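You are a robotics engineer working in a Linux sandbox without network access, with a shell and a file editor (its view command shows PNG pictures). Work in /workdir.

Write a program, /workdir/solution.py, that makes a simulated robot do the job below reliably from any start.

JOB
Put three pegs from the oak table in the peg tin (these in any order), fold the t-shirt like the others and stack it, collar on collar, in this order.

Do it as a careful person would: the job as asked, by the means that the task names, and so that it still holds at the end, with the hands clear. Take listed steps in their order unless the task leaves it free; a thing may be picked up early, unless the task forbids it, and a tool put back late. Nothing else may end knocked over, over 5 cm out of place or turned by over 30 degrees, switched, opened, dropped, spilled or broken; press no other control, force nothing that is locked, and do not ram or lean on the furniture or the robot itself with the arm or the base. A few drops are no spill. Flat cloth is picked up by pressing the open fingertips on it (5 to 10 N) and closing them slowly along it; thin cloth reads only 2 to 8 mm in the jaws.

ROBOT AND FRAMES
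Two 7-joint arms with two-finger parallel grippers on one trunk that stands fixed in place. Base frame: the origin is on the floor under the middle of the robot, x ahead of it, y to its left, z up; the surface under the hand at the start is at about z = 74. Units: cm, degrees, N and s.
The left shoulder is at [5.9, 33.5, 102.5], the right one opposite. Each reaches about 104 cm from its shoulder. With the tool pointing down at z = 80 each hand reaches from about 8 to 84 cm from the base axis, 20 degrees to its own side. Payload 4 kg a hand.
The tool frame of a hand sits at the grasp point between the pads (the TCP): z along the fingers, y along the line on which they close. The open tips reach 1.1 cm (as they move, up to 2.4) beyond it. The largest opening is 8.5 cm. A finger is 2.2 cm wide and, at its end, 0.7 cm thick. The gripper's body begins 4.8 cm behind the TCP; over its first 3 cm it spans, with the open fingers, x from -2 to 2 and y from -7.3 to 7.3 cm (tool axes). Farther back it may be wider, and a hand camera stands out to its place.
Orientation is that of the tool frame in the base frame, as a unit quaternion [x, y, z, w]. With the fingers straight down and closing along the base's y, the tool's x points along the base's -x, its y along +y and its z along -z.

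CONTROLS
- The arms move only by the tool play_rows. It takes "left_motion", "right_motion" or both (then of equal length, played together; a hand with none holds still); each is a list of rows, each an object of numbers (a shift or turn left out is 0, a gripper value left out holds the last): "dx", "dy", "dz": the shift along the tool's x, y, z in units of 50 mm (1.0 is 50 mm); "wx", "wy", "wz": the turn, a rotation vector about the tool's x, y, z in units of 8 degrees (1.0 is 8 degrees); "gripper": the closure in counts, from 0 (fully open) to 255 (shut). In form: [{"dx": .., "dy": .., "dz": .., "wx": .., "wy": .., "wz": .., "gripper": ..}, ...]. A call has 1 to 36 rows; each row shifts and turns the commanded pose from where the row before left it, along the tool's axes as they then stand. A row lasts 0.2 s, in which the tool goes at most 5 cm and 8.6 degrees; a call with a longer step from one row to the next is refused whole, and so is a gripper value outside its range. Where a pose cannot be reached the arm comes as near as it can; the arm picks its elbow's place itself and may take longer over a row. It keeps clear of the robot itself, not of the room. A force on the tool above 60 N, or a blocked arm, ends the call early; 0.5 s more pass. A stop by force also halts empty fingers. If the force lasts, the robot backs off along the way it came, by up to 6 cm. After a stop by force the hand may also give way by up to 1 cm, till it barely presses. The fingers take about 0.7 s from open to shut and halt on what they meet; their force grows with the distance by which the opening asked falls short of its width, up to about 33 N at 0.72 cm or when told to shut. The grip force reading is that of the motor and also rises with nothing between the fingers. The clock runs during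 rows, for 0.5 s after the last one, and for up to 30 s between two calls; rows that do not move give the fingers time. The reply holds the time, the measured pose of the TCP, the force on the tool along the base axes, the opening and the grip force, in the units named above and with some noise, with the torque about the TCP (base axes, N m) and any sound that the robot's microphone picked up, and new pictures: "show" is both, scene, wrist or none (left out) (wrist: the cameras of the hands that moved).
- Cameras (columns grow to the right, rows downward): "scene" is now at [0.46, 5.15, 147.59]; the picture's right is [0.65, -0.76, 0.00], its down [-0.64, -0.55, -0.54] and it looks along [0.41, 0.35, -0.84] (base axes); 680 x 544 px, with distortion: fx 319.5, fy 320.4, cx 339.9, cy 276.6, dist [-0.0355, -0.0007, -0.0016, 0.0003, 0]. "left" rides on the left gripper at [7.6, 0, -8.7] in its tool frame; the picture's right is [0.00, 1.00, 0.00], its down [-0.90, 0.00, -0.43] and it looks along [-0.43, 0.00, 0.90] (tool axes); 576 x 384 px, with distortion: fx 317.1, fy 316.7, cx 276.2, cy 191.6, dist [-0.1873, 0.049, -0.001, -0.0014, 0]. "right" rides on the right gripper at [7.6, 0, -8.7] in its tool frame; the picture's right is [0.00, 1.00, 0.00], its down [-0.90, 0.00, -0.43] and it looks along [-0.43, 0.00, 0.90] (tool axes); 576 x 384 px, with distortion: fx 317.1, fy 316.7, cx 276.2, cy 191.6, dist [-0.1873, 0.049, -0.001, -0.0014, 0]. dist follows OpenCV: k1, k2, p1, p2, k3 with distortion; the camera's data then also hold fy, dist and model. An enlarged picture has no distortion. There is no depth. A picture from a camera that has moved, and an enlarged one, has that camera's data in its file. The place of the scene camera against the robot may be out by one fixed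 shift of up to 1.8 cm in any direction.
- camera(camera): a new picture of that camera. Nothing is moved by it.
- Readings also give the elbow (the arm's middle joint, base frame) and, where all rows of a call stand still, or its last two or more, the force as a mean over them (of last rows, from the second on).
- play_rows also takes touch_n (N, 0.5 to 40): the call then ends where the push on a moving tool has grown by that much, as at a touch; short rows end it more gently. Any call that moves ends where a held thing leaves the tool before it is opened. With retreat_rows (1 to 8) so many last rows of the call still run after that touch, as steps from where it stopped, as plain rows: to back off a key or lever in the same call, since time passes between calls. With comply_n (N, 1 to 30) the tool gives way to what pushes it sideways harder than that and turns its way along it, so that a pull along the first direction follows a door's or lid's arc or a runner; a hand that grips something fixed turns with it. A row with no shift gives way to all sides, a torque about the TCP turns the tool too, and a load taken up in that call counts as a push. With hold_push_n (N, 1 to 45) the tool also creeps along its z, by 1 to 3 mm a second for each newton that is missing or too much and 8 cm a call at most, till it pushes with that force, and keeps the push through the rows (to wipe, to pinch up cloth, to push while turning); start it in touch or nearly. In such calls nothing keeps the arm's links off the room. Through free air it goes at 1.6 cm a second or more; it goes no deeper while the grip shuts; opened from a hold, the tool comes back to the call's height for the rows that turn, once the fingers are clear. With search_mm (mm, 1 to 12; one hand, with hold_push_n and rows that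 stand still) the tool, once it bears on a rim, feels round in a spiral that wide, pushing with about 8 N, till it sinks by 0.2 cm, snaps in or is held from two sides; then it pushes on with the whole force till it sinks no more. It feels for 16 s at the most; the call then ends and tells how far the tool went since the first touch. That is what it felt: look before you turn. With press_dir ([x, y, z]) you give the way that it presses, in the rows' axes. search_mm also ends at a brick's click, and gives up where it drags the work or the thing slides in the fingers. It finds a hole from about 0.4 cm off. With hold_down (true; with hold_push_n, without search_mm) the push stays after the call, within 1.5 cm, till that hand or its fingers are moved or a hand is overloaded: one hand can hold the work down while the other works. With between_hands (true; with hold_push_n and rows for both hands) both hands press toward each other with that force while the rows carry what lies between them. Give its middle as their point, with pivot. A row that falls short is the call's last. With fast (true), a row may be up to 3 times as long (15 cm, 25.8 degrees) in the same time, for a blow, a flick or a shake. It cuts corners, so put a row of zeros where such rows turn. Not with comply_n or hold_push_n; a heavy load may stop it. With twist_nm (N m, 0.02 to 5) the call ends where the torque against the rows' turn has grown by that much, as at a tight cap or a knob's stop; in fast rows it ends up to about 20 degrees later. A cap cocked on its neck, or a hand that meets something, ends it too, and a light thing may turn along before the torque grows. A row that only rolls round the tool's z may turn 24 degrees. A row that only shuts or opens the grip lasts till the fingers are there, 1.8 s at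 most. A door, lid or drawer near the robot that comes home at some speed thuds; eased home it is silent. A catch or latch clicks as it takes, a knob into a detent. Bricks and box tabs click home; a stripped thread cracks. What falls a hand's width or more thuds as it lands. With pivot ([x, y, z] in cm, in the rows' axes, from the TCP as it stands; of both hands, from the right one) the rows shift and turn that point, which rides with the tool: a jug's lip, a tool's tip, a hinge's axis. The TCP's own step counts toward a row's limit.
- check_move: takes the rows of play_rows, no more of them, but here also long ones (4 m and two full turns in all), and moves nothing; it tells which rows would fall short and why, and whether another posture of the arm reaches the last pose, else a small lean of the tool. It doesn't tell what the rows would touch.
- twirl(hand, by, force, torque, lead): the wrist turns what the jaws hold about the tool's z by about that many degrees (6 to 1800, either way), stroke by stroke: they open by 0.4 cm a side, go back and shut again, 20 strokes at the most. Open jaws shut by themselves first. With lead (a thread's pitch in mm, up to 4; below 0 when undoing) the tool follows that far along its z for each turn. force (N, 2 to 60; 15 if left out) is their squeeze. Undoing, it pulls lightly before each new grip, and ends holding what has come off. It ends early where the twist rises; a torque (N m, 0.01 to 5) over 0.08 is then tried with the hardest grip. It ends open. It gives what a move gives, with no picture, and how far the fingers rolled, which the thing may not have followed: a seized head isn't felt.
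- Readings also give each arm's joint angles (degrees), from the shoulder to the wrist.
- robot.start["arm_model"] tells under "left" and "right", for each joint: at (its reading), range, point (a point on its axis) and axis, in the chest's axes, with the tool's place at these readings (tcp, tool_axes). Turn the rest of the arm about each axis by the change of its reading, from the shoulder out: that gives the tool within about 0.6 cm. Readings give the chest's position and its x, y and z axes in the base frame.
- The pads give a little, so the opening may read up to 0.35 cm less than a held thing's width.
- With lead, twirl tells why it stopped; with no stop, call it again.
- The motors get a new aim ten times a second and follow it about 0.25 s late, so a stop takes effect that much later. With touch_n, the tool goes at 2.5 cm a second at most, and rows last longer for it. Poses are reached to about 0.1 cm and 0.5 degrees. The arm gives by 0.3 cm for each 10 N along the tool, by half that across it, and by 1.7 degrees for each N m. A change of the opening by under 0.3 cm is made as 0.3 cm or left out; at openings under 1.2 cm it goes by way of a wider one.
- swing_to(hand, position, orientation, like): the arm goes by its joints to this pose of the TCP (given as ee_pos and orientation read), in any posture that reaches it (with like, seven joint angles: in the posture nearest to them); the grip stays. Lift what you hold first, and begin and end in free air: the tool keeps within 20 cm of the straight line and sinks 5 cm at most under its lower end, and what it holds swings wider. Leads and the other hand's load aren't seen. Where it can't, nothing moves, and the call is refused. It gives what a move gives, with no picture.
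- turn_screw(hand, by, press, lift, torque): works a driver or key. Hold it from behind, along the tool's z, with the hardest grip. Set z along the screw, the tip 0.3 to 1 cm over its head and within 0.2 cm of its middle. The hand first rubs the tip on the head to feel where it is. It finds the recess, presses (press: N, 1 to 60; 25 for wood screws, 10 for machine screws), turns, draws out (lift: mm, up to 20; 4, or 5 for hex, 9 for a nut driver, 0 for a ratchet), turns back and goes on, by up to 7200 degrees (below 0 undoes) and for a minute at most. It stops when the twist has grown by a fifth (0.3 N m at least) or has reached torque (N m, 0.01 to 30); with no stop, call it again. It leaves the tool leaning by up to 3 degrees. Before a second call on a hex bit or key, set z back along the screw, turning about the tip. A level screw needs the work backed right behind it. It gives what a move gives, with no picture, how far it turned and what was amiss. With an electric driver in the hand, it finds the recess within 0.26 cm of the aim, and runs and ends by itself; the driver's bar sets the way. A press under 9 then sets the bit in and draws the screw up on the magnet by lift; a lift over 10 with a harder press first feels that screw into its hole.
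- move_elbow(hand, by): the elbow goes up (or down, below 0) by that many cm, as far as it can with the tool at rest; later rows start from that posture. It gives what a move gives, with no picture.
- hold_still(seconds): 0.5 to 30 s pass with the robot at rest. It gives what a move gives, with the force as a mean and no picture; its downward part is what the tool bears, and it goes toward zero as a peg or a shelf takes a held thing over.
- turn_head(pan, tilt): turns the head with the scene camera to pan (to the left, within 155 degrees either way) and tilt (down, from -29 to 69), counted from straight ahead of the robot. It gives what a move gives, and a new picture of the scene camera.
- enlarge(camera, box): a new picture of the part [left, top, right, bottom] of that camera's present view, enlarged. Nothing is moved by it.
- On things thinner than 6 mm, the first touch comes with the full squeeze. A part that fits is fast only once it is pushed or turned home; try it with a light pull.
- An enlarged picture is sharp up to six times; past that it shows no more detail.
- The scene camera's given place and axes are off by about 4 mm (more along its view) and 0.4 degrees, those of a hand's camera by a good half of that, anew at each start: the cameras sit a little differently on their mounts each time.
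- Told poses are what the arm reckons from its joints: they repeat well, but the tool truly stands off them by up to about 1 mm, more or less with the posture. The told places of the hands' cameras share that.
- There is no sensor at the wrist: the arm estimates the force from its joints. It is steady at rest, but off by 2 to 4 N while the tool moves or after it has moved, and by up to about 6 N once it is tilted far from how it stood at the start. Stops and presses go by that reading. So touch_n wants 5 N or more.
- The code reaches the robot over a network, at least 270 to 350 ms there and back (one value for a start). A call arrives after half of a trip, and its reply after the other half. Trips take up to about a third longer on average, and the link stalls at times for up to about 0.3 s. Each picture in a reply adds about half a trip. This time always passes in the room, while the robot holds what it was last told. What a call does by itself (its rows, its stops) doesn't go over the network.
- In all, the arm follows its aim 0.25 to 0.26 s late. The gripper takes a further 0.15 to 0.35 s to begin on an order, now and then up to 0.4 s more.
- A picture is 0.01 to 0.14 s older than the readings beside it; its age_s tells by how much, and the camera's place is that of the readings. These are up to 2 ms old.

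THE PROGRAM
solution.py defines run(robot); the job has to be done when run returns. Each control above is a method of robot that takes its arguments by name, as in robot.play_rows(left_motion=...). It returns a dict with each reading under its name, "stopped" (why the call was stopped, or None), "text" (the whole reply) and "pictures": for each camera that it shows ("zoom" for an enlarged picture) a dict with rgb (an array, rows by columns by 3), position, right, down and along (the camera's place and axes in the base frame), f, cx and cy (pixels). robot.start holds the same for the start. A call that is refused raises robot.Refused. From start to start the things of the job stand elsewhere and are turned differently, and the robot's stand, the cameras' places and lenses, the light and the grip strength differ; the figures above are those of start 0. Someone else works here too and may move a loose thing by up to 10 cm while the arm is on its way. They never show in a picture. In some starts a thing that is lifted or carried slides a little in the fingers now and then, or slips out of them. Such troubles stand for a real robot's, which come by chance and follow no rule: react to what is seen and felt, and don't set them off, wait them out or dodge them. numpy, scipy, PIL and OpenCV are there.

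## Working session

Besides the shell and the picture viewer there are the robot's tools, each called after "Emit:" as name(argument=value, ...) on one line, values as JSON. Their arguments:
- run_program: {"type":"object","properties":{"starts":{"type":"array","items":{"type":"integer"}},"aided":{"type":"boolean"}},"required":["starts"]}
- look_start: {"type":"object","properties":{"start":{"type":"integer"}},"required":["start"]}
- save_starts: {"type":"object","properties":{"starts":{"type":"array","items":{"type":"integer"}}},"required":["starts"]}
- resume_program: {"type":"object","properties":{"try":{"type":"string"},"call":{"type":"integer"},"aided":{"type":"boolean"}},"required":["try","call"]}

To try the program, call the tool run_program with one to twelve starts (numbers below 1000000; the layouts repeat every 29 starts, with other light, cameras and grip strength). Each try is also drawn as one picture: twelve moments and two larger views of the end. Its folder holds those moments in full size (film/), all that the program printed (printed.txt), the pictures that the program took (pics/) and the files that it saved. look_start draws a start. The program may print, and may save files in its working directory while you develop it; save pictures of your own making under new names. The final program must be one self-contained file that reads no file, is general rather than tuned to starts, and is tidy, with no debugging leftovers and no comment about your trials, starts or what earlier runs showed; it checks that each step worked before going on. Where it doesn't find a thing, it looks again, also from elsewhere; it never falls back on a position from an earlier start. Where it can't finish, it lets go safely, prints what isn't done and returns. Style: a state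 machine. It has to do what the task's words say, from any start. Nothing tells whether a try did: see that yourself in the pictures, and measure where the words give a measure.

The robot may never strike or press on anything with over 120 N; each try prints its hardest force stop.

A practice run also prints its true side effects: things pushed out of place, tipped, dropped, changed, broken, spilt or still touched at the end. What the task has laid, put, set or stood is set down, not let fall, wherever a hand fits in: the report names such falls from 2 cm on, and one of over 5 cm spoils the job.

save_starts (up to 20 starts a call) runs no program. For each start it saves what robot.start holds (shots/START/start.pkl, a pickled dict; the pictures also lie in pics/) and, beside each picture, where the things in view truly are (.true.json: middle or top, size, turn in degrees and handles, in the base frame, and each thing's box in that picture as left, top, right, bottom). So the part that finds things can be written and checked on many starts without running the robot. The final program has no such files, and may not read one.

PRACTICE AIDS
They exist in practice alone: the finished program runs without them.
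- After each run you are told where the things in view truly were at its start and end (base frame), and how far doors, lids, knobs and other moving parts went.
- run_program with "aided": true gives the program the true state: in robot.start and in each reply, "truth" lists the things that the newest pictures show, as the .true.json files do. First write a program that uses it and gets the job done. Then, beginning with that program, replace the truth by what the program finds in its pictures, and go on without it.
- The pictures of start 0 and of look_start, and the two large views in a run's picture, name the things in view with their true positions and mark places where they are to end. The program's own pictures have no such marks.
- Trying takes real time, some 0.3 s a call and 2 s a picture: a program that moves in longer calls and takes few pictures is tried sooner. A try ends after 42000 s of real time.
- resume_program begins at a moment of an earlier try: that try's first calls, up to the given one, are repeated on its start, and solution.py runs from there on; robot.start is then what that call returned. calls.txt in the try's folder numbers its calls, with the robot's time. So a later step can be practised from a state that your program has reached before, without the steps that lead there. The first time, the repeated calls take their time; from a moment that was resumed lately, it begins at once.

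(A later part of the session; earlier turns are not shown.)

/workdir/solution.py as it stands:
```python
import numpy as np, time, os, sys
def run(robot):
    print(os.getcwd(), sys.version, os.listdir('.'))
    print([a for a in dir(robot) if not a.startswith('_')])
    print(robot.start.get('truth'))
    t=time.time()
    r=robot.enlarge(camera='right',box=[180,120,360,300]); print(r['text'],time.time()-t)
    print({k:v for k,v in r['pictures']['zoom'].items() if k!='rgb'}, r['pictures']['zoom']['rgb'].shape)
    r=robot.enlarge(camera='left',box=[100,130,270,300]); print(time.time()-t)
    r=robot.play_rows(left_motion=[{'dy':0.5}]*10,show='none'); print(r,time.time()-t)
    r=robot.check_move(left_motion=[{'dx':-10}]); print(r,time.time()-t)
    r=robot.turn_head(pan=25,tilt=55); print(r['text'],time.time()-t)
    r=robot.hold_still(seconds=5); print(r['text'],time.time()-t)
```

Emit:
run_program(starts=[0], aided=true)

```text
start 0: the program ran to its end; ended at 12 s after 6 calls; force stops 0; side effects: none; picture: runs/003_start0/film.png
truly, at the start (base frame, cm): peg middle [63.9, 52.8, 74.8], turned -8.0 degrees; dolly tin top [30.6, 2.0, 74.4], turned -85.0 degrees; peg middle [39.4, 29.0, 74.8], turned 79.0 degrees; peg middle [30.6, 27.2, 74.8], turned 119.0 degrees; white t-shirt middle [50.5, 38.8, 77.3], its own corners (two of the hem, then the upper outer ends) [[47.5, 39.7, 77.3], [50.2, 35.4, 74.1], [53.0, 44.8, 74.1], [55.0, 27.5, 74.1]], the middle of its top edge [55.6, 36.7, 74.1], 18% lying open; peg tin middle [30.6, 2.0, 76.2], turned -85.0 degrees; folded white t-shirt middle [53.3, 4.1, 77.1], turned -91.0 degrees; folded white t-shirt middle [54.2, 4.3, 75.0], turned -94.0 degrees
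truly, at the end (base frame, cm): peg middle [63.9, 52.8, 74.8], turned -8.0 degrees; dolly tin top [30.6, 2.0, 74.4], turned -85.0 degrees; peg middle [39.4, 29.0, 74.8], turned 79.0 degrees; peg middle [30.6, 27.2, 74.8], turned 119.0 degrees; white t-shirt middle [50.5, 38.8, 77.3], its own corners (two of the hem, then the upper outer ends) [[47.5, 39.7, 77.3], [50.2, 35.4, 74.1], [53.0, 44.8, 74.1], [55.0, 27.5, 74.1]], the middle of its top edge [55.6, 36.7, 74.1], 18% lying open; peg tin middle [30.6, 2.0, 76.2], turned -85.0 degrees; folded white t-shirt middle [53.3, 4.1, 77.1], turned -91.0 degrees; folded white t-shirt middle [54.2, 4.3, 75.0], turned -94.0 degrees
 79.0, 'tilt': 0, 'foot_top_z': [74.0, 75.6]}, {'name': 'peg', 'centre': [30.6, 27.2, 74.8], 'size': [9.7, 1.6, 1.6], 'yaw': 119.0, 'tilt': 0, 'foot_top_z': [74.0, 75.6]}, {'name': 'white t-shirt', 'centre': [50.5, 38.8, 77.3], 'corners': [[42.4, 32.7, 74.2], [55.0, 27.5, 74.1], [62.3, 41.8, 75.1], [42.3, 46.5, 74.3]], 'top_z': 85.3, 'own_corners': [[47.5, 39.7, 77.3], [50.2, 35.4, 74.1], [53.0, 44.8, 74.1], [55.0, 27.5, 74.1]], 'lies_open': 0.18, 'neck': [55.6, 36.7, 74.1]}, {'name': 'peg tin', 'centre': [30.6, 2.0, 76.2], 'size': [15.0, 10.0, 4.5], 'yaw': -85.0, 'tilt': 0, 'foot_top_z': [74.0, 78.5]}, {'name': 'folded white t-shirt', 'centre': [53.3, 4.1, 77.1], 'size': [21.5, 24.4, 2.1], 'yaw': -91.0, 'tilt': 0, 'foot_top_z': [76.1, 78.1]}, {'name': 'folded white t-shirt', 'centre': [54.2, 4.3, 75.0], 'size': [21.5, 24.4, 2.1], 'yaw': -94.0, 'tilt': 0, 'foot_top_z': [73.8, 76.2]}], 'pictures': {}} 13.319770812988281
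t: 5.8
left_ee_pos: [34.77, 77.13, 103.94]
left_orientation: [0.001, 1.0, 0.0, 0.001]
left_contact_force: [0.6, -0.5, -0.1]
left_ft_torque: [0.08, -0.1, -0.08]
left_opening: 8.51
left_finger_force: 0.0
left_joint angles: [-40.3, 32.2, 31.3, 67.1, -16.2, 84.8, -110.9]
left_elbow: [22.9, 48.2, 137.89]
right_ee_pos: [37.13, 5.75, 109.45]
right_orientation: [0.0, 1.0, 0.0, 0.0]
right_contact_force: [0.2, -0.1, -0.8]
right_ft_torque: [0.08, 0.01, -0.01]
right_opening: 8.51
right_finger_force: 0.0
right_joint angles: [51.6, 25.7, 1.0, 64.2, -0.4, 90.1, 129.3]
right_elbow: [17.8, -19.0, 140.41]
chest position: [-0.01, -0.0, 102.48]
chest axes: [[1.0, 0.0, 0.0], [0.0, 1.0, 0.0], [0.0, 0.0, 1.0]]
head pan, tilt: [25.0, 55.1] 18.576533317565918
t: 11.8
left_ee_pos: [34.77, 77.13, 103.94]
left_orientation: [0.001, 1.0, 0.0, 0.001]
left_contact_force: [0.6, -0.5, -0.1]
left_mean force: [0.63, -0.49, -0.05]
left_ft_torque: [0.08, -0.1, -0.07]
left_opening: 8.51
left_finger_force: 0.0
left_joint angles: [-40.3, 32.2, 31.3, 67.1, -16.2, 84.8, -110.9]
left_elbow: [22.9, 48.2, 137.89]
right_ee_pos: [37.13, 5.75, 109.45]
right_orientation: [0.0, 1.0, 0.0, 0.0]
right_contact_force: [0.2, -0.1, -0.8]
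right_mean force: [0.2, -0.11, -0.82]
right_ft_torque: [0.08, 0.01, -0.02]
right_opening: 8.51
right_finger_force: 0.1
right_joint angles: [51.6, 25.7, 1.0, 64.2, -0.4, 90.1, 129.3]
right_elbow: [17.8, -19.0, 140.41]
chest position: [-0.01, -0.0, 102.48]
chest axes: [[1.0, 0.0, 0.0], [0.0, 1.0, 0.0], [0.0, 0.0, 1.0]]
head pan, tilt: [25.0, 55.1] 31.840218782424927
```

```bash
cd /workdir; ls -R runs | head -50; cat runs/003_start0/calls.txt; head -c 3000 runs/003_start0/printed.txt
```

```text
runs:
003_start0

runs/003_start0:
calls.txt
film
film.png
pics
printed.txt
solution.py

runs/003_start0/film:
00_0s.png
01_0s.png
02_6s.png
03_6s.png
04_6s.png
05_6s.png
06_12s.png
07_12s.png
08_12s.png
09_12s.png
10_12s.png
11_12s.png

runs/003_start0/pics:
000_left.json
000_left.png
000_right.json
000_right.png
000_scene.json
000_scene.png
001_zoom.json
001_zoom.png
002_zoom.json
002_zoom.png
005_scene.json
005_scene.png
1 0.3 s enlarge
2 0.8 s enlarge
3 3.9 s play_rows
4 4.2 s check_move
5 5.8 s turn_head
6 11.8 s hold_still
/workdir/runs/003_start0 3.13.15 (main, Aug  5 2026, 12:25:43) [GCC 15.3.0] ['.link', 'solution.py', 'printed.txt', 'pics']
['Refused', 'start']
[{'name': 'peg', 'centre': [63.9, 52.8, 74.8], 'size': [9.7, 1.6, 1.6], 'yaw': -8.0, 'tilt': 0, 'foot_top_z': [74.0, 75.6]}, {'name': 'dolly tin', 'top': [30.6, 2.0, 74.4], 'size': [14.4, 9.4], 'yaw': -85.0}, {'name': 'peg', 'centre': [39.4, 29.0, 74.8], 'size': [9.7, 1.6, 1.6], 'yaw': 79.0, 'tilt': 0, 'foot_top_z': [74.0, 75.6]}, {'name': 'peg', 'centre': [30.6, 27.2, 74.8], 'size': [9.7, 1.6, 1.6], 'yaw': 119.0, 'tilt': 0, 'foot_top_z': [74.0, 75.6]}, {'name': 'white t-shirt', 'centre': [50.5, 38.8, 77.3], 'corners': [[42.4, 32.7, 74.2], [55.0, 27.5, 74.1], [62.3, 41.8, 75.1], [42.3, 46.5, 74.3]], 'top_z': 85.3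, 'own_corners': [[47.5, 39.7, 77.3], [50.2, 35.4, 74.1], [53.0, 44.8, 74.1], [55.0, 27.5, 74.1]], 'lies_open': 0.18, 'neck': [55.6, 36.7, 74.1]}, {'name': 'peg tin', 'centre': [30.6, 2.0, 76.2], 'size': [15.0, 10.0, 4.5], 'yaw': -85.0, 'tilt': 0, 'foot_top_z': [74.0, 78.5]}, {'name': 'folded white t-shirt', 'centre': [53.3, 4.1, 77.1], 'size': [21.5, 24.4, 2.1], 'yaw': -91.0, 'tilt': 0, 'foot_top_z': [76.1, 78.1]}, {'name': 'folded white t-shirt', 'centre': [54.2, 4.3, 75.0], 'size': [21.5, 24.4, 2.1], 'yaw': -94.0, 'tilt': 0, 'foot_top_z': [73.8, 76.2]}]
2.06 times; it has an f, cx and cy of its own 1.9424023628234863
{'position': array([ 29.55,   5.74, 118.2 ]), 'right': array([2.e-04, 1.e+00, 3.e-04]), 'down': array([ 9.023e-01, -3.000e-04,  4.312e-01]), 'along': array([ 4.312e-01,  2.000e-04, -9.023e-01]), 'f': 652.2, 'cx': 301.2, 'cy': 151.2, 'age_s': 0.047} (384, 576, 3)
4.37432074546814
{'stopped': None, 'text': "t: 3.9\nleft_ee_pos: [34.78, 77.17, 103.91]\nleft_orientation: [0.001, 1.0, -0.002, 0.0]\nleft_contact_force: [0.7, 0.1, 0.1]\nleft_ft_torque: [-0.05, 0.03, -0.11]\nleft_opening: 8.51\nleft_finger_force: 0.1\nleft_joint angles: [-40.4, 32.4, 31.3, 66.8, -16.3, 85.1, -110.8]\nleft_elbow: [23.0, 48.3, 137.82]\nright_ee_pos: [37.12, 5.74, 109.47]\nright_orientation: [0.0, 1.0, 0.0, 0.0]\nright_contact_force: [0.2, -0.1, -0.8]\nright_ft_torque: [0.07, 0.01, 0.0]\nright_opening: 8.51\nright_finger_force: 0.0\nright_joint angles: [51.6, 25.7, 1.0, 64.2, -0.4, 90.0, 129.3]\nright_elbow: [17.7, -19.01, 140.41]\nleft joints allow a turn about the tool's z of: [330.0, -90.0]\nchest position: [-0.01, -0.0, 102.48]\nchest axes: [[1.0, 0.0, 0.0], [0.0, 1.0, 0.0], [0.0, 0.0, 1.0]]\nhead pan, tilt: [40.3, 57.6]", 't': 3.9, 'left_ee_pos': [34.78, 77.17, 103.91], 'left_orientation':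 [0.001, 1.0, -0.002, 0.0], 'left_contact_force': [0.7, 0.1, 0.1], 'left_ft_torque': [-0.05, 0.03, -0.11], 'left_opening': 8.51, 'left_finger_force': 0.1, 'left_joint angles': [-40.4, 32.4, 31.3, 66.8, -16.3, 85.1, -110.8], 'left_elbow': [23.0, 48.3, 137.82], 'right_ee_pos': [37.12, 5.74, 109.47], 'right_orientation': [0.0, 1.0, 0.0, 0.0], 'right_contact_force': [0.2, -0.1, -0.8], 'right_ft_torque': [0.07, 0.01, 0.0], 
```

View /workdir/runs/003_start0/film.png

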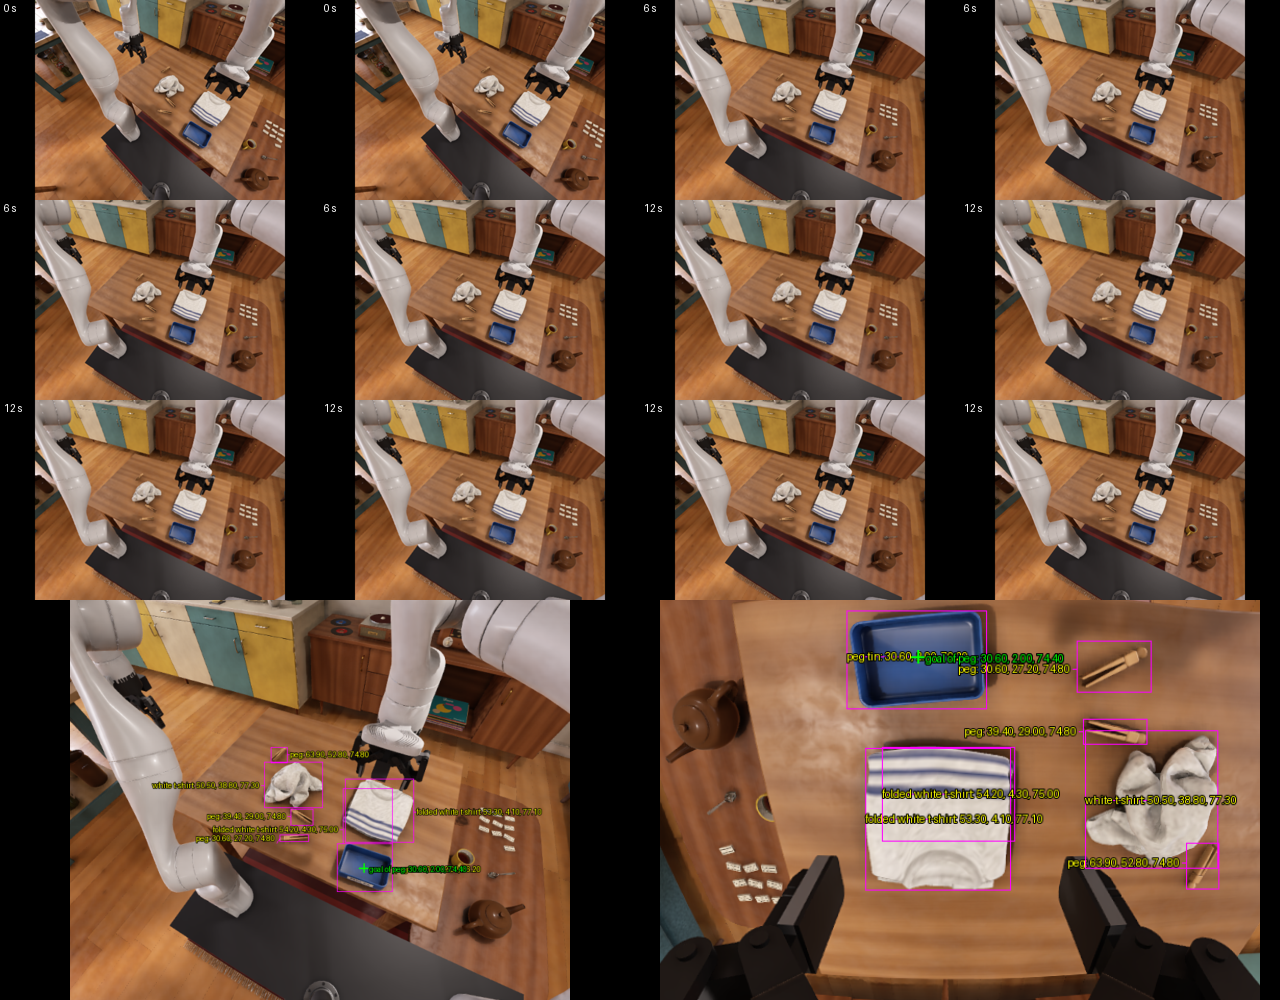

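```bash
cd /workdir; python3 -c "
from PIL import Image
a=Image.open('runs/003_start0/pics/001_zoom.png');b=Image.open('runs/003_start0/pics/002_zoom.png')
M=Image.new('RGB',(a.width+b.width,a.height));M.paste(a,(0,0));M.paste(b,(a.width,0));M=M.resize((M.width*3//2,M.height*3//2),Image.LANCZOS);M.save('tmp/a.png')"; grep -n "check\|fall short\|reach" runs/003_start0/printed.txt | cut -c1-900
```

```text
8:{'stopped': None, 'text': 'left hand would fall short: row 1 (row 1: joint 4 at its end (1 is at the shoulder); short by 29.6 cm and 0.0 degrees; no clear posture reaches the last pose from here)', 'left hand would fall short': 'row 1 (row 1: joint 4 at its end (1 is at the shoulder); short by 29.6 cm and 0.0 degrees; no clear posture reaches the last pose from here)', 'truth': [{'name': 'peg', 'centre': [63.9, 52.8, 74.8], 'size': [9.7, 1.6, 1.6], 'yaw': -8.0, 'tilt': 0, 'foot_top_z': [74.0, 75.6]}, {'name': 'dolly tin', 'top': [30.6, 2.0, 74.4], 'size': [14.4, 9.4], 'yaw': -85.0}, {'name': 'peg', 'centre': [39.4, 29.0, 74.8], 'size': [9.7, 1.6, 1.6], 'yaw': 79.0, 'tilt': 0, 'foot_top_z': [74.0, 75.6]}, {'name': 'peg', 'centre': [30.6, 27.2, 74.8], 'size': [9.7, 1.6, 1.6], 'yaw': 119.0, 'tilt': 0, 'foot_top_z': [74.0, 75.6]}, {'name': 'white t-shirt', 'centre': [50.5, 38.8, 77.3], 'co
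```

View /workdir/tmp/a.png

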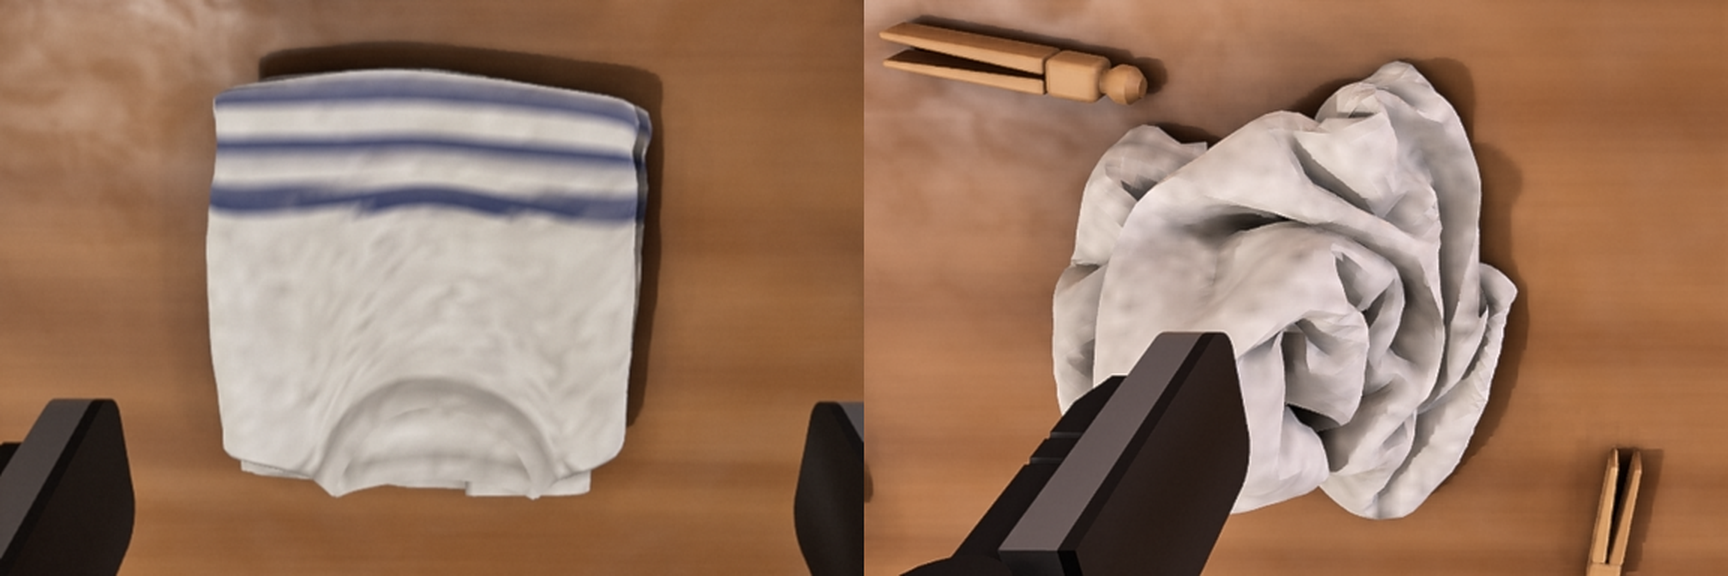

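```bash
cd /workdir; cat > tmp/k.py <<'EOF'
import pickle,numpy as np,cv2
from scipy.spatial.transform import Rotation as Rot
for s in range(0,29,2):
    d=pickle.load(open(f'shots/{s}/start.pkl','rb'))
    print(s,d['left_ee_pos'],d['left_joint angles'],'|',d['right_ee_pos'],d['right_joint angles'],[ (c,p['f'],p['rgb'].shape[:2]) for c,p in d['pictures'].items()])
d=pickle.load(open('shots/0/start.pkl','rb'))
for h in ('left','right'):
    m=d['arm_model'][h]
    P=np.array(m['point']+[m['tcp']]);A=np.array(m['axis']);T=np.array(m['tool_axes']).T
    for j in range(7):
        R=Rot.from_rotvec(A[j]/np.linalg.norm(A[j])*np.radians(-m['at'][j])).as_matrix()
        P[j+1:]=(P[j+1:]-P[j])@R.T+P[j];A[j+1:]=A[j+1:]@R.T;T=R@T
    print(h,np.round(P,2),np.round(A,2),np.round(T,2),sep='\n')
# top views
def proj(p,X):
    X=X-p['position'];z=X@p['along'];x=X@p['right']/z;y=X@p['down']/z
    k1,k2,p1,p2,k3=p['dist'];r2=x*x+y*y;g=1+k1*r2+k2*r2*r2
    u=(x*g+2*p1*x*y+p2*(r2+2*x*x))*p['f']+p['cx'];v=(y*g+p1*(r2+2*y*y)+2*p2*x*y)*p['fy']+p['cy']
    return np.where(z>0,u,-1).astype('f'),np.where(z>0,v,-1).astype('f')
xs=np.arange(115,5,-1/2.5);ys=np.arange(90,-90,-1/2.5)
X=np.stack(np.broadcast_arrays(xs[:,None],ys[None],74.),-1)
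ims=[]
for s in range(29):
    p=pickle.load(open(f'shots/{s}/start.pkl','rb'))['pictures']['scene']
    im=cv2.remap(p['rgb'],*proj(p,X),cv2.INTER_LINEAR)[...,::-1].copy()
    for x in range(20,120,20): cv2.line(im,(0,int((115-x)*2.5)),(449,int((115-x)*2.5)),(255,255,255),1) if x in(20,100) else None
    for y in (-50,0,50): cv2.line(im,(int((90-y)*2.5),0),(int((90-y)*2.5),274),(255,255,255),1)
    cv2.putText(im,str(s),(5,20),0,.7,(0,255,255),2);ims.append(im)
ims.append(ims[0]*0)
cv2.imwrite('tmp/a.png',np.vstack([np.hstack(ims[i*5:i*5+5]) for i in range(6)]))
EOF
python3 tmp/k.py
```

```text
0 [34.75, 52.09, 103.94] [-11.6, 6.0, 25.0, 102.0, -2.7, 72.6, -142.7] | [37.13, 5.75, 109.45] [51.6, 25.7, 1.0, 64.2, -0.4, 90.1, 129.3] [('scene', 319.5, (544, 680)), ('right', 317.1, (384, 576)), ('left', 317.1, (384, 576))]
2 [37.43, -3.78, 98.33] [49.3, 26.6, -0.1, 83.5, 0.0, 69.9, 130.7] | [44.34, -63.77, 100.72] [-24.7, 27.2, 22.7, 79.6, -10.5, 75.1, -132.3] [('scene', 312.7, (544, 680)), ('right', 317.1, (384, 576)), ('left', 317.1, (384, 576))]
4 [43.31, 32.85, 108.85] [-54.0, 32.2, -90.2, 87.9, 32.2, 91.7, 144.9] | [53.52, -9.44, 102.2] [11.2, 34.5, -28.7, 67.1, 16.1, 82.1, 142.3] [('scene', 293.2, (544, 680)), ('right', 317.1, (384, 576)), ('left', 317.1, (384, 576))]
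6 [48.11, 48.04, 102.63] [15.2, 25.3, 53.1, 86.8, -20.5, 78.1, -140.4] | [37.62, -1.41, 104.34] [43.0, 19.4, -2.6, 83.3, 0.9, 77.2, 134.4] [('scene', 368.4, (544, 680)), ('right', 317.1, (384, 576)), ('left', 317.1, (384, 576))]
8 [49.5, 22.44, 105.97] [-7.9, 22.3, -32.3, 79.8, 11.9, 81.3, 155.8] | [40.07, -22.65, 110.9] [-39.8, 18.4, -76.4, 87.4, 17.9, 88.1, 143.6] [('scene', 335.0, (544, 680)), ('right', 317.1, (384, 576)), ('left', 317.1, (384, 576))]
10 [46.12, 42.5, 111.21] [34.6, 22.8, 73.5, 80.5, -21.9, 92.4, -143.3] | [37.38, -4.18, 105.55] [35.0, 16.8, -10.1, 85.1, 3.0, 78.4, 134.7] [('scene', 297.1, (544, 680)), ('right', 317.1, (384, 576)), ('left', 317.1, (384, 576))]
12 [42.28, 18.03, 106.75] [-7.7, 15.2, -39.1, 88.5, 9.7, 79.7, 147.8] | [44.0, -13.39, 110.74] [5.2, 18.5, -32.0, 75.8, 9.7, 88.4, 143.8] [('scene', 294.9, (544, 680)), ('right', 317.1, (384, 576)), ('left', 317.1, (384, 576))]
14 [47.78, 25.92, 101.67] [-19.1, 22.3, -40.8, 90.1, 15.0, 73.2, 156.0] | [44.76, -10.43, 103.06] [9.3, 23.2, -31.0, 83.8, 12.0, 76.4, 139.0] [('scene', 341.0, (544, 680)), ('right', 317.1, (384, 576)), ('left', 317.1, (384, 576))]
16 [42.39, 17.91, 110.54] [-3.9, 13.8, -34.5, 82.2, 7.8, 86.4, 149.7] | [42.52, -17.54, 109.36] [-15.2, 18.1, -52.7, 83.5, 14.3, 85.4, 142.8] [('scene', 296.2, (544, 680)), ('right', 317.1, (384, 576)), ('left', 317.1, (384, 576))]
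18 [47.23, 26.99, 108.02] [138.2, -43.8, 81.4, 85.0, 44.0, 99.5, 129.0] | [50.54, -19.78, 102.18] [-15.3, 31.6, -53.2, 81.4, 25.3, 79.5, 141.8] [('scene', 370.8, (544, 680)), ('right', 317.1, (384, 576)), ('left', 317.1, (384, 576))]
20 [49.83, 21.9, 100.38] [-17.6, 29.8, -50.5, 86.2, 23.5, 75.0, 144.7] | [51.45, -17.48, 101.24] [-6.6, 30.9, -42.3, 79.6, 20.7, 77.4, 143.9] [('scene', 360.2, (544, 680)), ('right', 317.1, (384, 576)), ('left', 317.1, (384, 576))]
22 [50.69, 41.4, 107.41] [27.9, 27.9, 64.1, 78.6, -24.9, 88.5, -146.1] | [44.74, -10.61, 110.56] [14.7, 20.2, -23.2, 72.5, 7.8, 88.8, 143.3] [('scene', 374.6, (544, 680)), ('right', 317.1, (384, 576)), ('left', 317.1, (384, 576))]
24 [49.74, 21.78, 101.98] [-8.4, 24.6, -34.1, 84.6, 13.9, 75.0, 153.1] | [42.1, -18.4, 108.83] [-13.8, 15.6, -47.3, 85.7, 11.5, 83.6, 146.4] [('scene', 297.3, (544, 680)), ('right', 317.1, (384, 576)), ('left', 317.1, (384, 576))]
26 [47.13, 58.65, 100.73] [-16.2, 26.6, 25.0, 81.0, -11.3, 74.9, -138.2] | [37.3, 4.9, 98.34] [49.5, 27.7, -1.2, 81.8, 0.6, 70.6, 129.2] [('scene', 370.0, (544, 680)), ('right', 317.1, (384, 576)), ('left', 317.1, (384, 576))]
28 [47.76, 36.93, 106.75] [123.8, -39.4, 88.9, 86.4, 39.5, 93.4, 147.5] | [45.25, -8.42, 108.89] [17.9, 22.4, -22.1, 72.3, 8.2, 86.8, 141.1] [('scene', 295.2, (544, 680)), ('right', 317.1, (384, 576)), ('left', 317.1, (384, 576))]
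left
[[  6.    33.   -12.84]
 [  6.    33.54   0.  ]
 [  6.    34.18  21.03]
 [  5.99  33.53  42.08]
 [  5.99  32.9   62.92]
 [  5.99  32.88  73.52]
 [  5.99  32.87  90.26]
 [  5.99  32.87 104.47]]
[[ 0.  0. -1.]
 [-0.  1.  0.]
 [-0. -0.  1.]
 [ 0.  1.  0.]
 [-0.  0.  1.]
 [-0.  1. -0.]
 [-0.  0.  1.]]
[[-1. -0. -0.]
 [ 0. -1.  0.]
 [-0.  0.  1.]]
right
[[  6.   -33.   -12.84]
 [  6.   -33.53  -0.  ]
 [  6.   -34.18  21.04]
 [  6.   -33.54  42.08]
 [  6.   -32.9   62.92]
 [  6.   -32.88  73.52]
 [  6.   -32.87  90.26]
 [  5.99 -32.87 104.47]]
[[ 0.  0.  1.]
 [-0.  1.  0.]
 [ 0.  0. -1.]
 [-0.  1. -0.]
 [ 0.  0. -1.]
 [-0.  1.  0.]
 [ 0.  0. -1.]]
[[-1.  0. -0.]
 [-0. -1. -0.]
 [-0. -0.  1.]]
```

View /workdir/tmp/a.png

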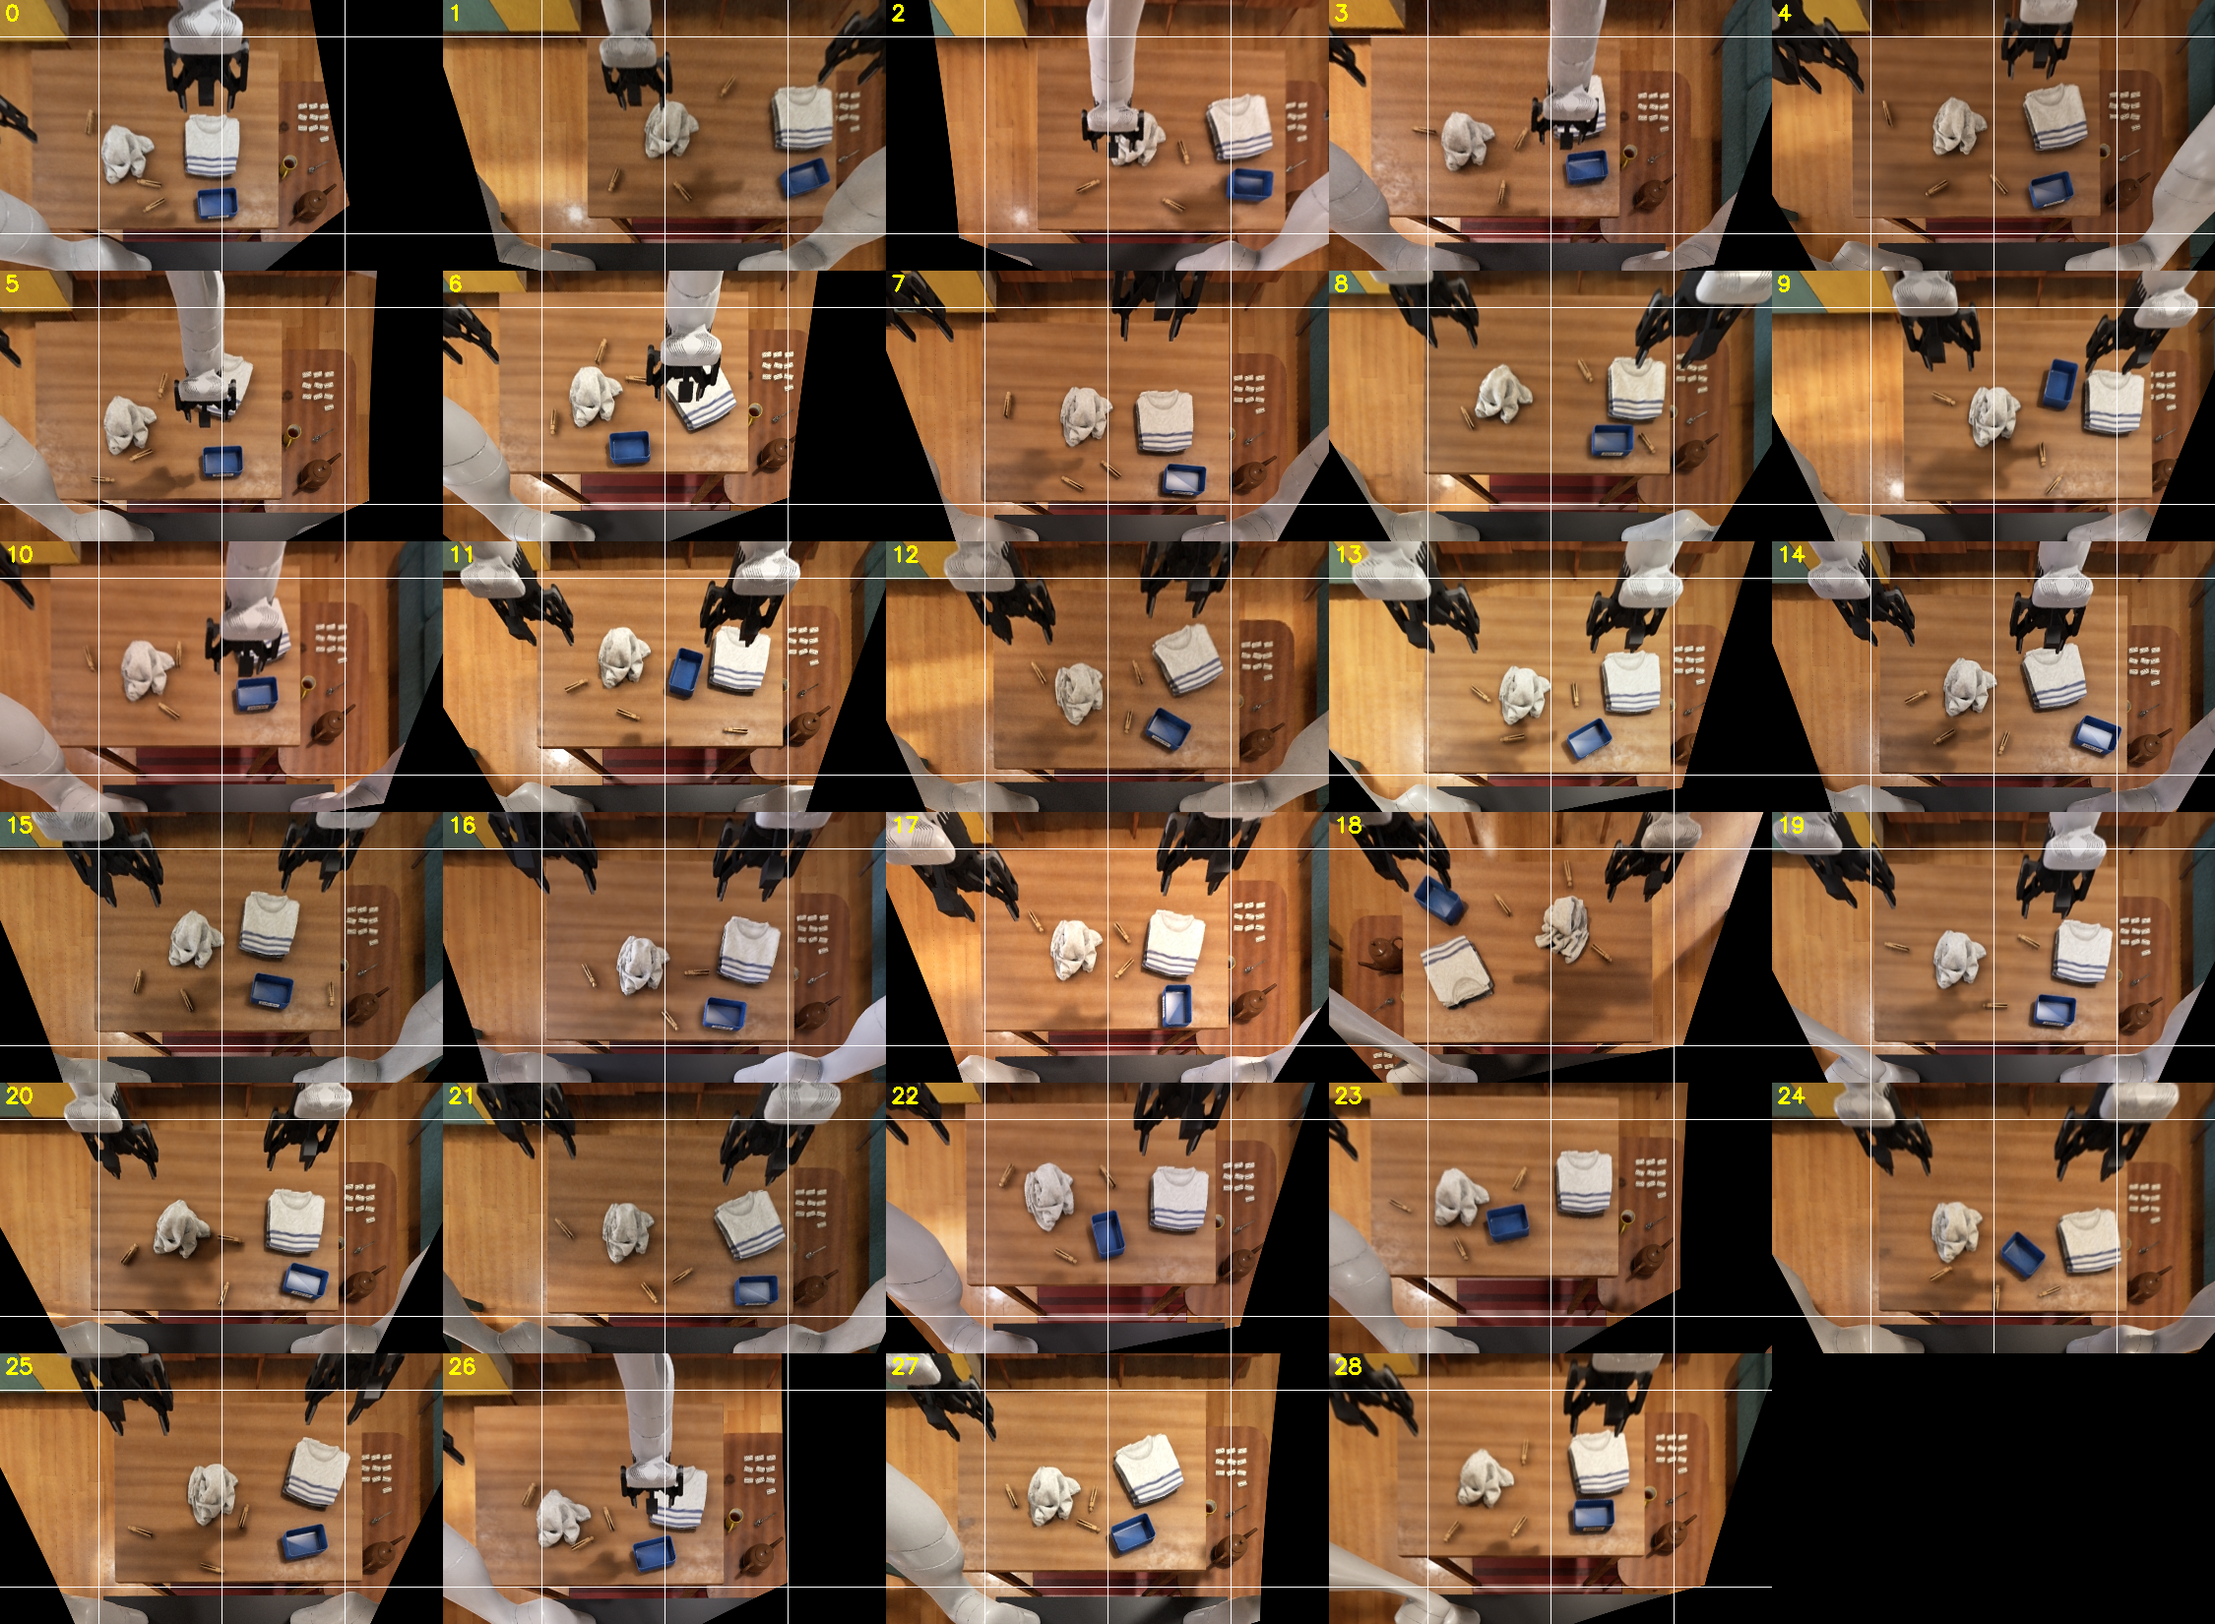

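```bash
mkdir -p /workdir/dev && cd /workdir && cat > dev/lib0.py <<'EOF'
import numpy as np, cv2, time, pickle
from scipy.spatial.transform import Rotation as Rot
HANDS=('left','right')
def unit(v):
    v=np.asarray(v,float); return v/(np.linalg.norm(v)+1e-12)
def rotv(v): return Rot.from_rotvec(v).as_matrix()
def down(yaw, tilt=0., toward=0.):
    R=rotv([0,0,np.radians(yaw)])@np.diag([-1.,1,-1])
    t=np.radians(toward)
    return rotv(np.radians(tilt)*np.array([np.sin(t),-np.cos(t),0]))@R
def frame(z,x):
    z=unit(z); x=unit(np.asarray(x,float)-z*(z@np.asarray(x,float))); return np.column_stack([x,np.cross(z,x),z])
class Kin:
    def __init__(s,m,chest):
        P=np.array(m['point']+[m['tcp']],float)+chest;A=np.array(m['axis'],float);A/=np.linalg.norm(A,axis=1)[:,None];T=np.array(m['tool_axes']).T
        for j in range(7):
            R=rotv(A[j]*np.radians(-m['at'][j]))
            P[j+1:]=(P[j+1:]-P[j])@R.T+P[j];A[j+1:]=A[j+1:]@R.T;T=R@T
        s.P,s.A,s.T=P,A,Rot.from_matrix(T).as_matrix();s.lim=np.array(m['range'],float);s.sh=P[1]
    def fk(s,q):
        P=s.P.copy();A=s.A.copy();T=s.T
        for j in range(7):
            R=rotv(A[j]*np.radians(q[j]))
            P[j+1:]=(P[j+1:]-P[j])@R.T+P[j];A[j+1:]=A[j+1:]@R.T;T=R@T
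        return P,A,T
    def ik(s,p,R):
        w=p-R[:,2]*30.95-s.sh
        az=np.degrees(np.arctan2(w[1],w[0]))*s.A[0][2]
        best=None
        for j7 in (0,120,-120):
          for j5 in (0,90,-90):
            q=np.array([az,30,0,85,j5,60,j7],float)
            for it in range(60):
                P,A,T=s.fk(q)
                e=np.r_[p-P[7],30*Rot.from_matrix(R@T.T).as_rotvec()]
                J=np.vstack([np.cross(A,P[7]-P[:7]).T,30*A.T])
                Ji=J.T@np.linalg.inv(J@J.T+4*np.eye(6))
                n=np.zeros(7);n[2]=-np.radians(q[2])*.3*(it<40)
                dq=np.degrees(Ji@e+(np.eye(7)-Ji@J)@n);q=np.clip(q+dq*min(1,25/np.abs(dq).max()),s.lim[:,0]+2,s.lim[:,1]-2)
            c=np.linalg.norm(e)*100+abs(q[2])+abs(q[4])*.5+abs(q[6])*.2+50*(q[1]<-30)
            if best is None or c<best[0]: best=(c,q,np.linalg.norm(e))
            if best[2]<.1 and abs(best[1][2])<10 and best[1][5]>0: return best[1],best[2]
        return best[1],best[2]
class Rig:
    def __init__(s,robot):
        s.robot=robot;s.r=dict(robot.start);s.t0=time.time();s.n=0
        if 'arm_model' not in s.r: s.r['arm_model']=pickle.load(open('/workdir/shots/0/start.pkl','rb'))['arm_model']
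        s.kin={h:Kin(s.r['arm_model'][h],np.array([0,0,102.48])) for h in HANDS}
    def call(s,name,**k):
        r=getattr(s.robot,name)(**k);s.n+=1;s.r.update(r)
        if 'left_ee_pos' in r:
            print(f"#{s.n} {name} t={r['t']} real={time.time()-s.t0:.0f}",*[f"{h[0]}:{r[h+'_ee_pos']} F{r[h+'_contact_force']} o{r[h+'_opening']}" for h in HANDS],r['stopped'] or '',flush=True)
            known=('t:','left_','right_','chest','head','left joints','right joints')
            ex=[l for l in r['text'].split('\n') if not l.startswith(known)]
            if ex: print('    ',ex)
        return r
    def pose(s,h): return np.array(s.r[h+'_ee_pos'],float),Rot.from_quat(s.r[h+'_orientation']).as_matrix()
    def swing(s,h,p,R):
        q,e=s.kin[h].ik(np.array(p,float),R)
        if e>.3: print('IK err',e,q)
        return s.call('swing_to',hand=h,position=list(map(float,p)),orientation=Rot.from_matrix(R).as_quat().tolist(),like=q.tolist())
    def play(s,paths,grips=None,**k):
        n=max(len(v) for v in paths.values());rows={}
        for h,path in paths.items():
            p,R=s.pose(h);L=[]
            for i in range(n):
                w=path[min(i,len(path)-1)];p2,R2=np.array(w[0],float),w[1]
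                d=R.T@(p2-p)/5;a=np.degrees(Rot.from_matrix(R.T@R2).as_rotvec())/8
                row=dict(zip(('dx','dy','dz','wx','wy','wz'),map(float,np.r_[d,a])))
                if len(w)>2 and w[2] is not None: row['gripper']=float(w[2])
                L.append(row);p,R=p2,R2
            rows[h]=L
        for i in range(0,n,36):
            kk=dict(k)
            if i+36<n: kk.pop('show',None)
            r=s.call('play_rows',**{h+'_motion':L[i:i+36] for h,L in rows.items()},**kk)
            if r['stopped']: break
        return r
    def move(s,step=4.5,turn=8,grip=None,left=None,right=None,**k):
        W={h:(w if isinstance(w,list) else [w]) for h,w in (('left',left),('right',right)) if w is not None}
        cur={h:s.pose(h) for h in W};paths={h:[] for h in W}
        for i in range(max(map(len,W.values()))):
            nxt={}
            for h in W:
                w=W[h][min(i,len(W[h])-1)]
                nxt[h]=(np.array(w[0],float),w[1] if w[1] is not None else cur[h][1])
            rv={h:Rot.from_matrix(cur[h][1].T@nxt[h][1]).as_rotvec() for h in W}
            n=max(1,*[int(np.ceil(max(np.linalg.norm(nxt[h][0]-cur[h][0])/step,np.degrees(np.linalg.norm(rv[h]))/turn))) for h in W])
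            for h in W:
                for j in range(1,n+1): paths[h].append((cur[h][0]+(nxt[h][0]-cur[h][0])*j/n,cur[h][1]@rotv(rv[h]*j/n),grip))
            cur=nxt
        return s.play(paths,**k)
    def grip(s,hs,g,**k):
        return s.call('play_rows',**{h+'_motion':[{'gripper':x} for x in (g if isinstance(g,list) else [g])] for h in ([hs] if isinstance(hs,str) else hs)},**k)
    def shirt(s):
        for t in s.r.get('truth',[]):
            if t['name']=='white t-shirt': return t
    def say(s):
        t=s.shirt()
        if t: print('   SHIRT',t['own_corners'],'neck',t['neck'],'open',t['lies_open'],'top',t['top_z'],[ (k,v) for k,v in t.items() if k not in('own_corners','neck','lies_open','top_z','corners','name')])
EOF
cat > dev/mk.sh <<'EOF'
#!/bin/bash
cat /workdir/dev/lib0.py - > /workdir/solution.py
EOF
chmod +x dev/mk.sh
cat > dev/mont.py <<'EOF'
import sys,glob,cv2,numpy as np,os
out=sys.argv[1];cols=int(sys.argv[2]);w=int(sys.argv[3]);fs=sys.argv[4:]
ims=[]
for f in fs:
    im=cv2.imread(f);im=cv2.resize(im,(w,int(im.shape[0]*w/im.shape[1])),interpolation=cv2.INTER_AREA if w<im.shape[1] else cv2.INTER_CUBIC)
    cv2.putText(im,os.path.basename(f)[:-4],(4,14),0,.5,(0,255,255),1);ims.append(im)
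rows=[]
for i in range(0,len(ims),cols):
    r=ims[i:i+cols];H=max(x.shape[0] for x in r)
    r=np.hstack([np.pad(x,((0,H-x.shape[0]),(0,0),(0,0))) for x in r]);rows.append(np.pad(r,((0,0),(0,cols*w-r.shape[1]),(0,0))))
cv2.imwrite(out,np.vstack(rows))
EOF
dev/mk.sh <<'EOF'
def run(robot):
    g=Rig(robot); t=g.shirt(); c=np.array(t['centre'])
    g.swing('left',[c[0],c[1],100],down(180))
    g.swing('right',[35,-40,120],frame([0.3,1,-.1],[0,0,1]))
    g.move(left=([c[0],c[1],81],None),show='both'); g.say()
    g.grip('left',255,show='both'); g.say()
    g.move(left=([c[0],c[1],105],None),show='scene'); g.say()
    g.move(left=([c[0],c[1],125],None),show='scene'); g.say()
    g.move(left=([c[0],c[1],150],down(180,70,-20)),show='scene'); g.say()
    g.call('turn_head',pan=15,tilt=35); g.say()
    g.call('camera',camera='right'); g.say()
EOF
```

```text
(no output)
```

Emit:
run_program(starts=[20], aided=true)

```text
start 20: the program ran to its end; ended at 31 s after 9 calls; force stops 0; side effects: sailor top is still touched; picture: runs/004_start20/film.png
truly, at the start (base frame, cm): peg middle [28.1, -1.7, 74.8], turned -19.0 degrees; dolly tin top [32.4, -33.1, 74.4], turned -104.0 degrees; peg middle [43.7, 35.7, 74.8], turned -37.0 degrees; peg middle [49.7, -3.9, 74.8], turned -98.0 degrees; white t-shirt middle [52.4, 16.0, 77.3], its own corners (two of the hem, then the upper outer ends) [[49.9, 18.1, 77.3], [50.7, 13.0, 74.1], [57.0, 20.7, 74.1], [52.2, 3.9, 74.1]], the middle of its top edge [56.3, 12.2, 74.1], 19% lying open; folded white t-shirt middle [55.8, -29.1, 77.1], turned -95.0 degrees; folded white t-shirt middle [56.7, -29.2, 75.0], turned -98.0 degrees; peg tin middle [32.4, -33.1, 76.2], turned -104.0 degrees
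truly, at the end (base frame, cm): peg middle [28.1, -1.7, 74.8], turned -19.0 degrees; peg middle [43.7, 35.7, 74.8], turned -37.0 degrees; peg middle [49.7, -3.9, 74.8], turned -98.0 degrees; white t-shirt middle [56.5, 15.0, 138.8], its own corners (two of the hem, then the upper outer ends) [[55.2, 15.8, 139.0], [57.1, 8.1, 122.4], [56.1, 17.7, 118.8], [62.5, 12.1, 140.4]], the middle of its top edge [65.1, 19.2, 139.4], 11% lying open
#1 swing_to t=9.2 real=23 l:[52.38, 16.0, 99.99] F[0.9, -0.5, 0.6] o8.51 r:[51.45, -17.48, 101.24] F[-0.1, 0.1, -0.2] o8.51 
IK err 0.9854130271475547 [-71.62846525  23.5523301  -14.20146462 102.77357456 -54.28957055
 115.         134.20132387]
#2 swing_to t=14.1 real=34 l:[52.38, 16.0, 100.01] F[0.0, -0.1, -0.1] o8.51 r:[35.03, -40.04, 120.01] F[3.0, 1.2, -3.2] o8.51 
#3 play_rows t=16.0 real=49 l:[52.53, 16.01, 81.01] F[-0.1, 0.0, 1.5] o8.51 r:[34.99, -40.02, 120.01] F[2.8, 1.6, -3.1] o8.51 
   SHIRT [[49.9, 18.0, 77.3], [50.8, 13.0, 74.1], [57.0, 20.7, 74.1], [52.1, 3.8, 74.1]] neck [56.3, 12.2, 74.1] open 0.19 top 84.1 [('centre', [52.4, 16.0, 77.0])]
#4 play_rows t=19.8 real=130 l:[52.5, 15.96, 81.04] F[0.6, -1.4, 2.0] o0.96 r:[35.0, -40.02, 120.01] F[2.8, 1.6, -3.0] o8.51 
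   SHIRT [[49.6, 18.4, 77.4], [50.7, 13.1, 74.1], [57.0, 20.7, 74.1], [51.9, 4.3, 74.7]] neck [56.3, 12.2, 74.1] open 0.18 top 83.7 [('centre', [52.4, 16.4, 76.7])]
#5 play_rows t=23.0 real=250 l:[52.44, 15.97, 104.84] F[-0.3, -0.2, -1.1] o0.96 r:[35.01, -40.02, 120.0] F[2.6, 1.4, -3.0] o8.51 
   SHIRT [[47.1, 18.4, 95.4], [52.1, 16.9, 78.7], [51.9, 21.4, 74.1], [55.1, 10.8, 89.3]] neck [61.5, 13.2, 88.2] open 0.13 top 107.5 [('centre', [51.5, 16.4, 92.1])]
#6 play_rows t=25.3 real=321 l:[52.2, 15.95, 122.66] F[0.6, -0.2, -1.1] o0.96 r:[35.0, -40.02, 120.01] F[2.9, 1.3, -2.8] o8.51 
     ['left hand out of reach, approached as far as the arm can: row 5 (row 5: joint 6 at its end (1 is at the shoulder); short by 2.4 cm and 1.0 degrees)']
   SHIRT [[47.0, 18.4, 113.1], [52.6, 16.8, 96.6], [52.3, 20.4, 88.3], [55.2, 10.6, 107.2]] neck [61.6, 13.4, 106.1] open 0.12 top 125.3 [('centre', [51.3, 16.3, 109.8])]
#7 play_rows t=28.4 real=426 l:[52.32, 15.94, 149.98] F[-3.6, -2.5, -1.3] o0.91 r:[35.0, -40.02, 120.01] F[2.9, 0.6, -2.8] o8.51 
   SHIRT [[55.2, 15.8, 139.1], [57.6, 8.2, 122.5], [56.0, 17.4, 118.8], [62.5, 12.1, 140.4]] neck [65.2, 19.2, 139.5] open 0.1 top 154.5 [('centre', [56.5, 15.0, 138.8])]
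#8 turn_head t=30.2 real=504 l:[52.34, 15.95, 149.95] F[-3.5, -2.5, -1.5] o0.91 r:[35.0, -40.02, 120.01] F[2.9, 0.5, -2.8] o8.51 
   SHIRT [[55.2, 15.8, 139.0], [57.1, 8.1, 122.4], [56.1, 17.7, 118.8], [62.5, 12.2, 140.4]] neck [65.1, 19.2, 139.4] open 0.11 top 154.5 [('centre', [56.5, 15.0, 138.8])]
   SHIRT [[55.2, 15.8, 139.0], [57.2, 8.1, 122.4], [56.1, 17.7, 118.8], [62.5, 12.2, 140.4]] neck [65.1, 19.2, 139.4] open 0.11 top 154.5 [('centre', [56.5, 15.0, 138.8])]
```

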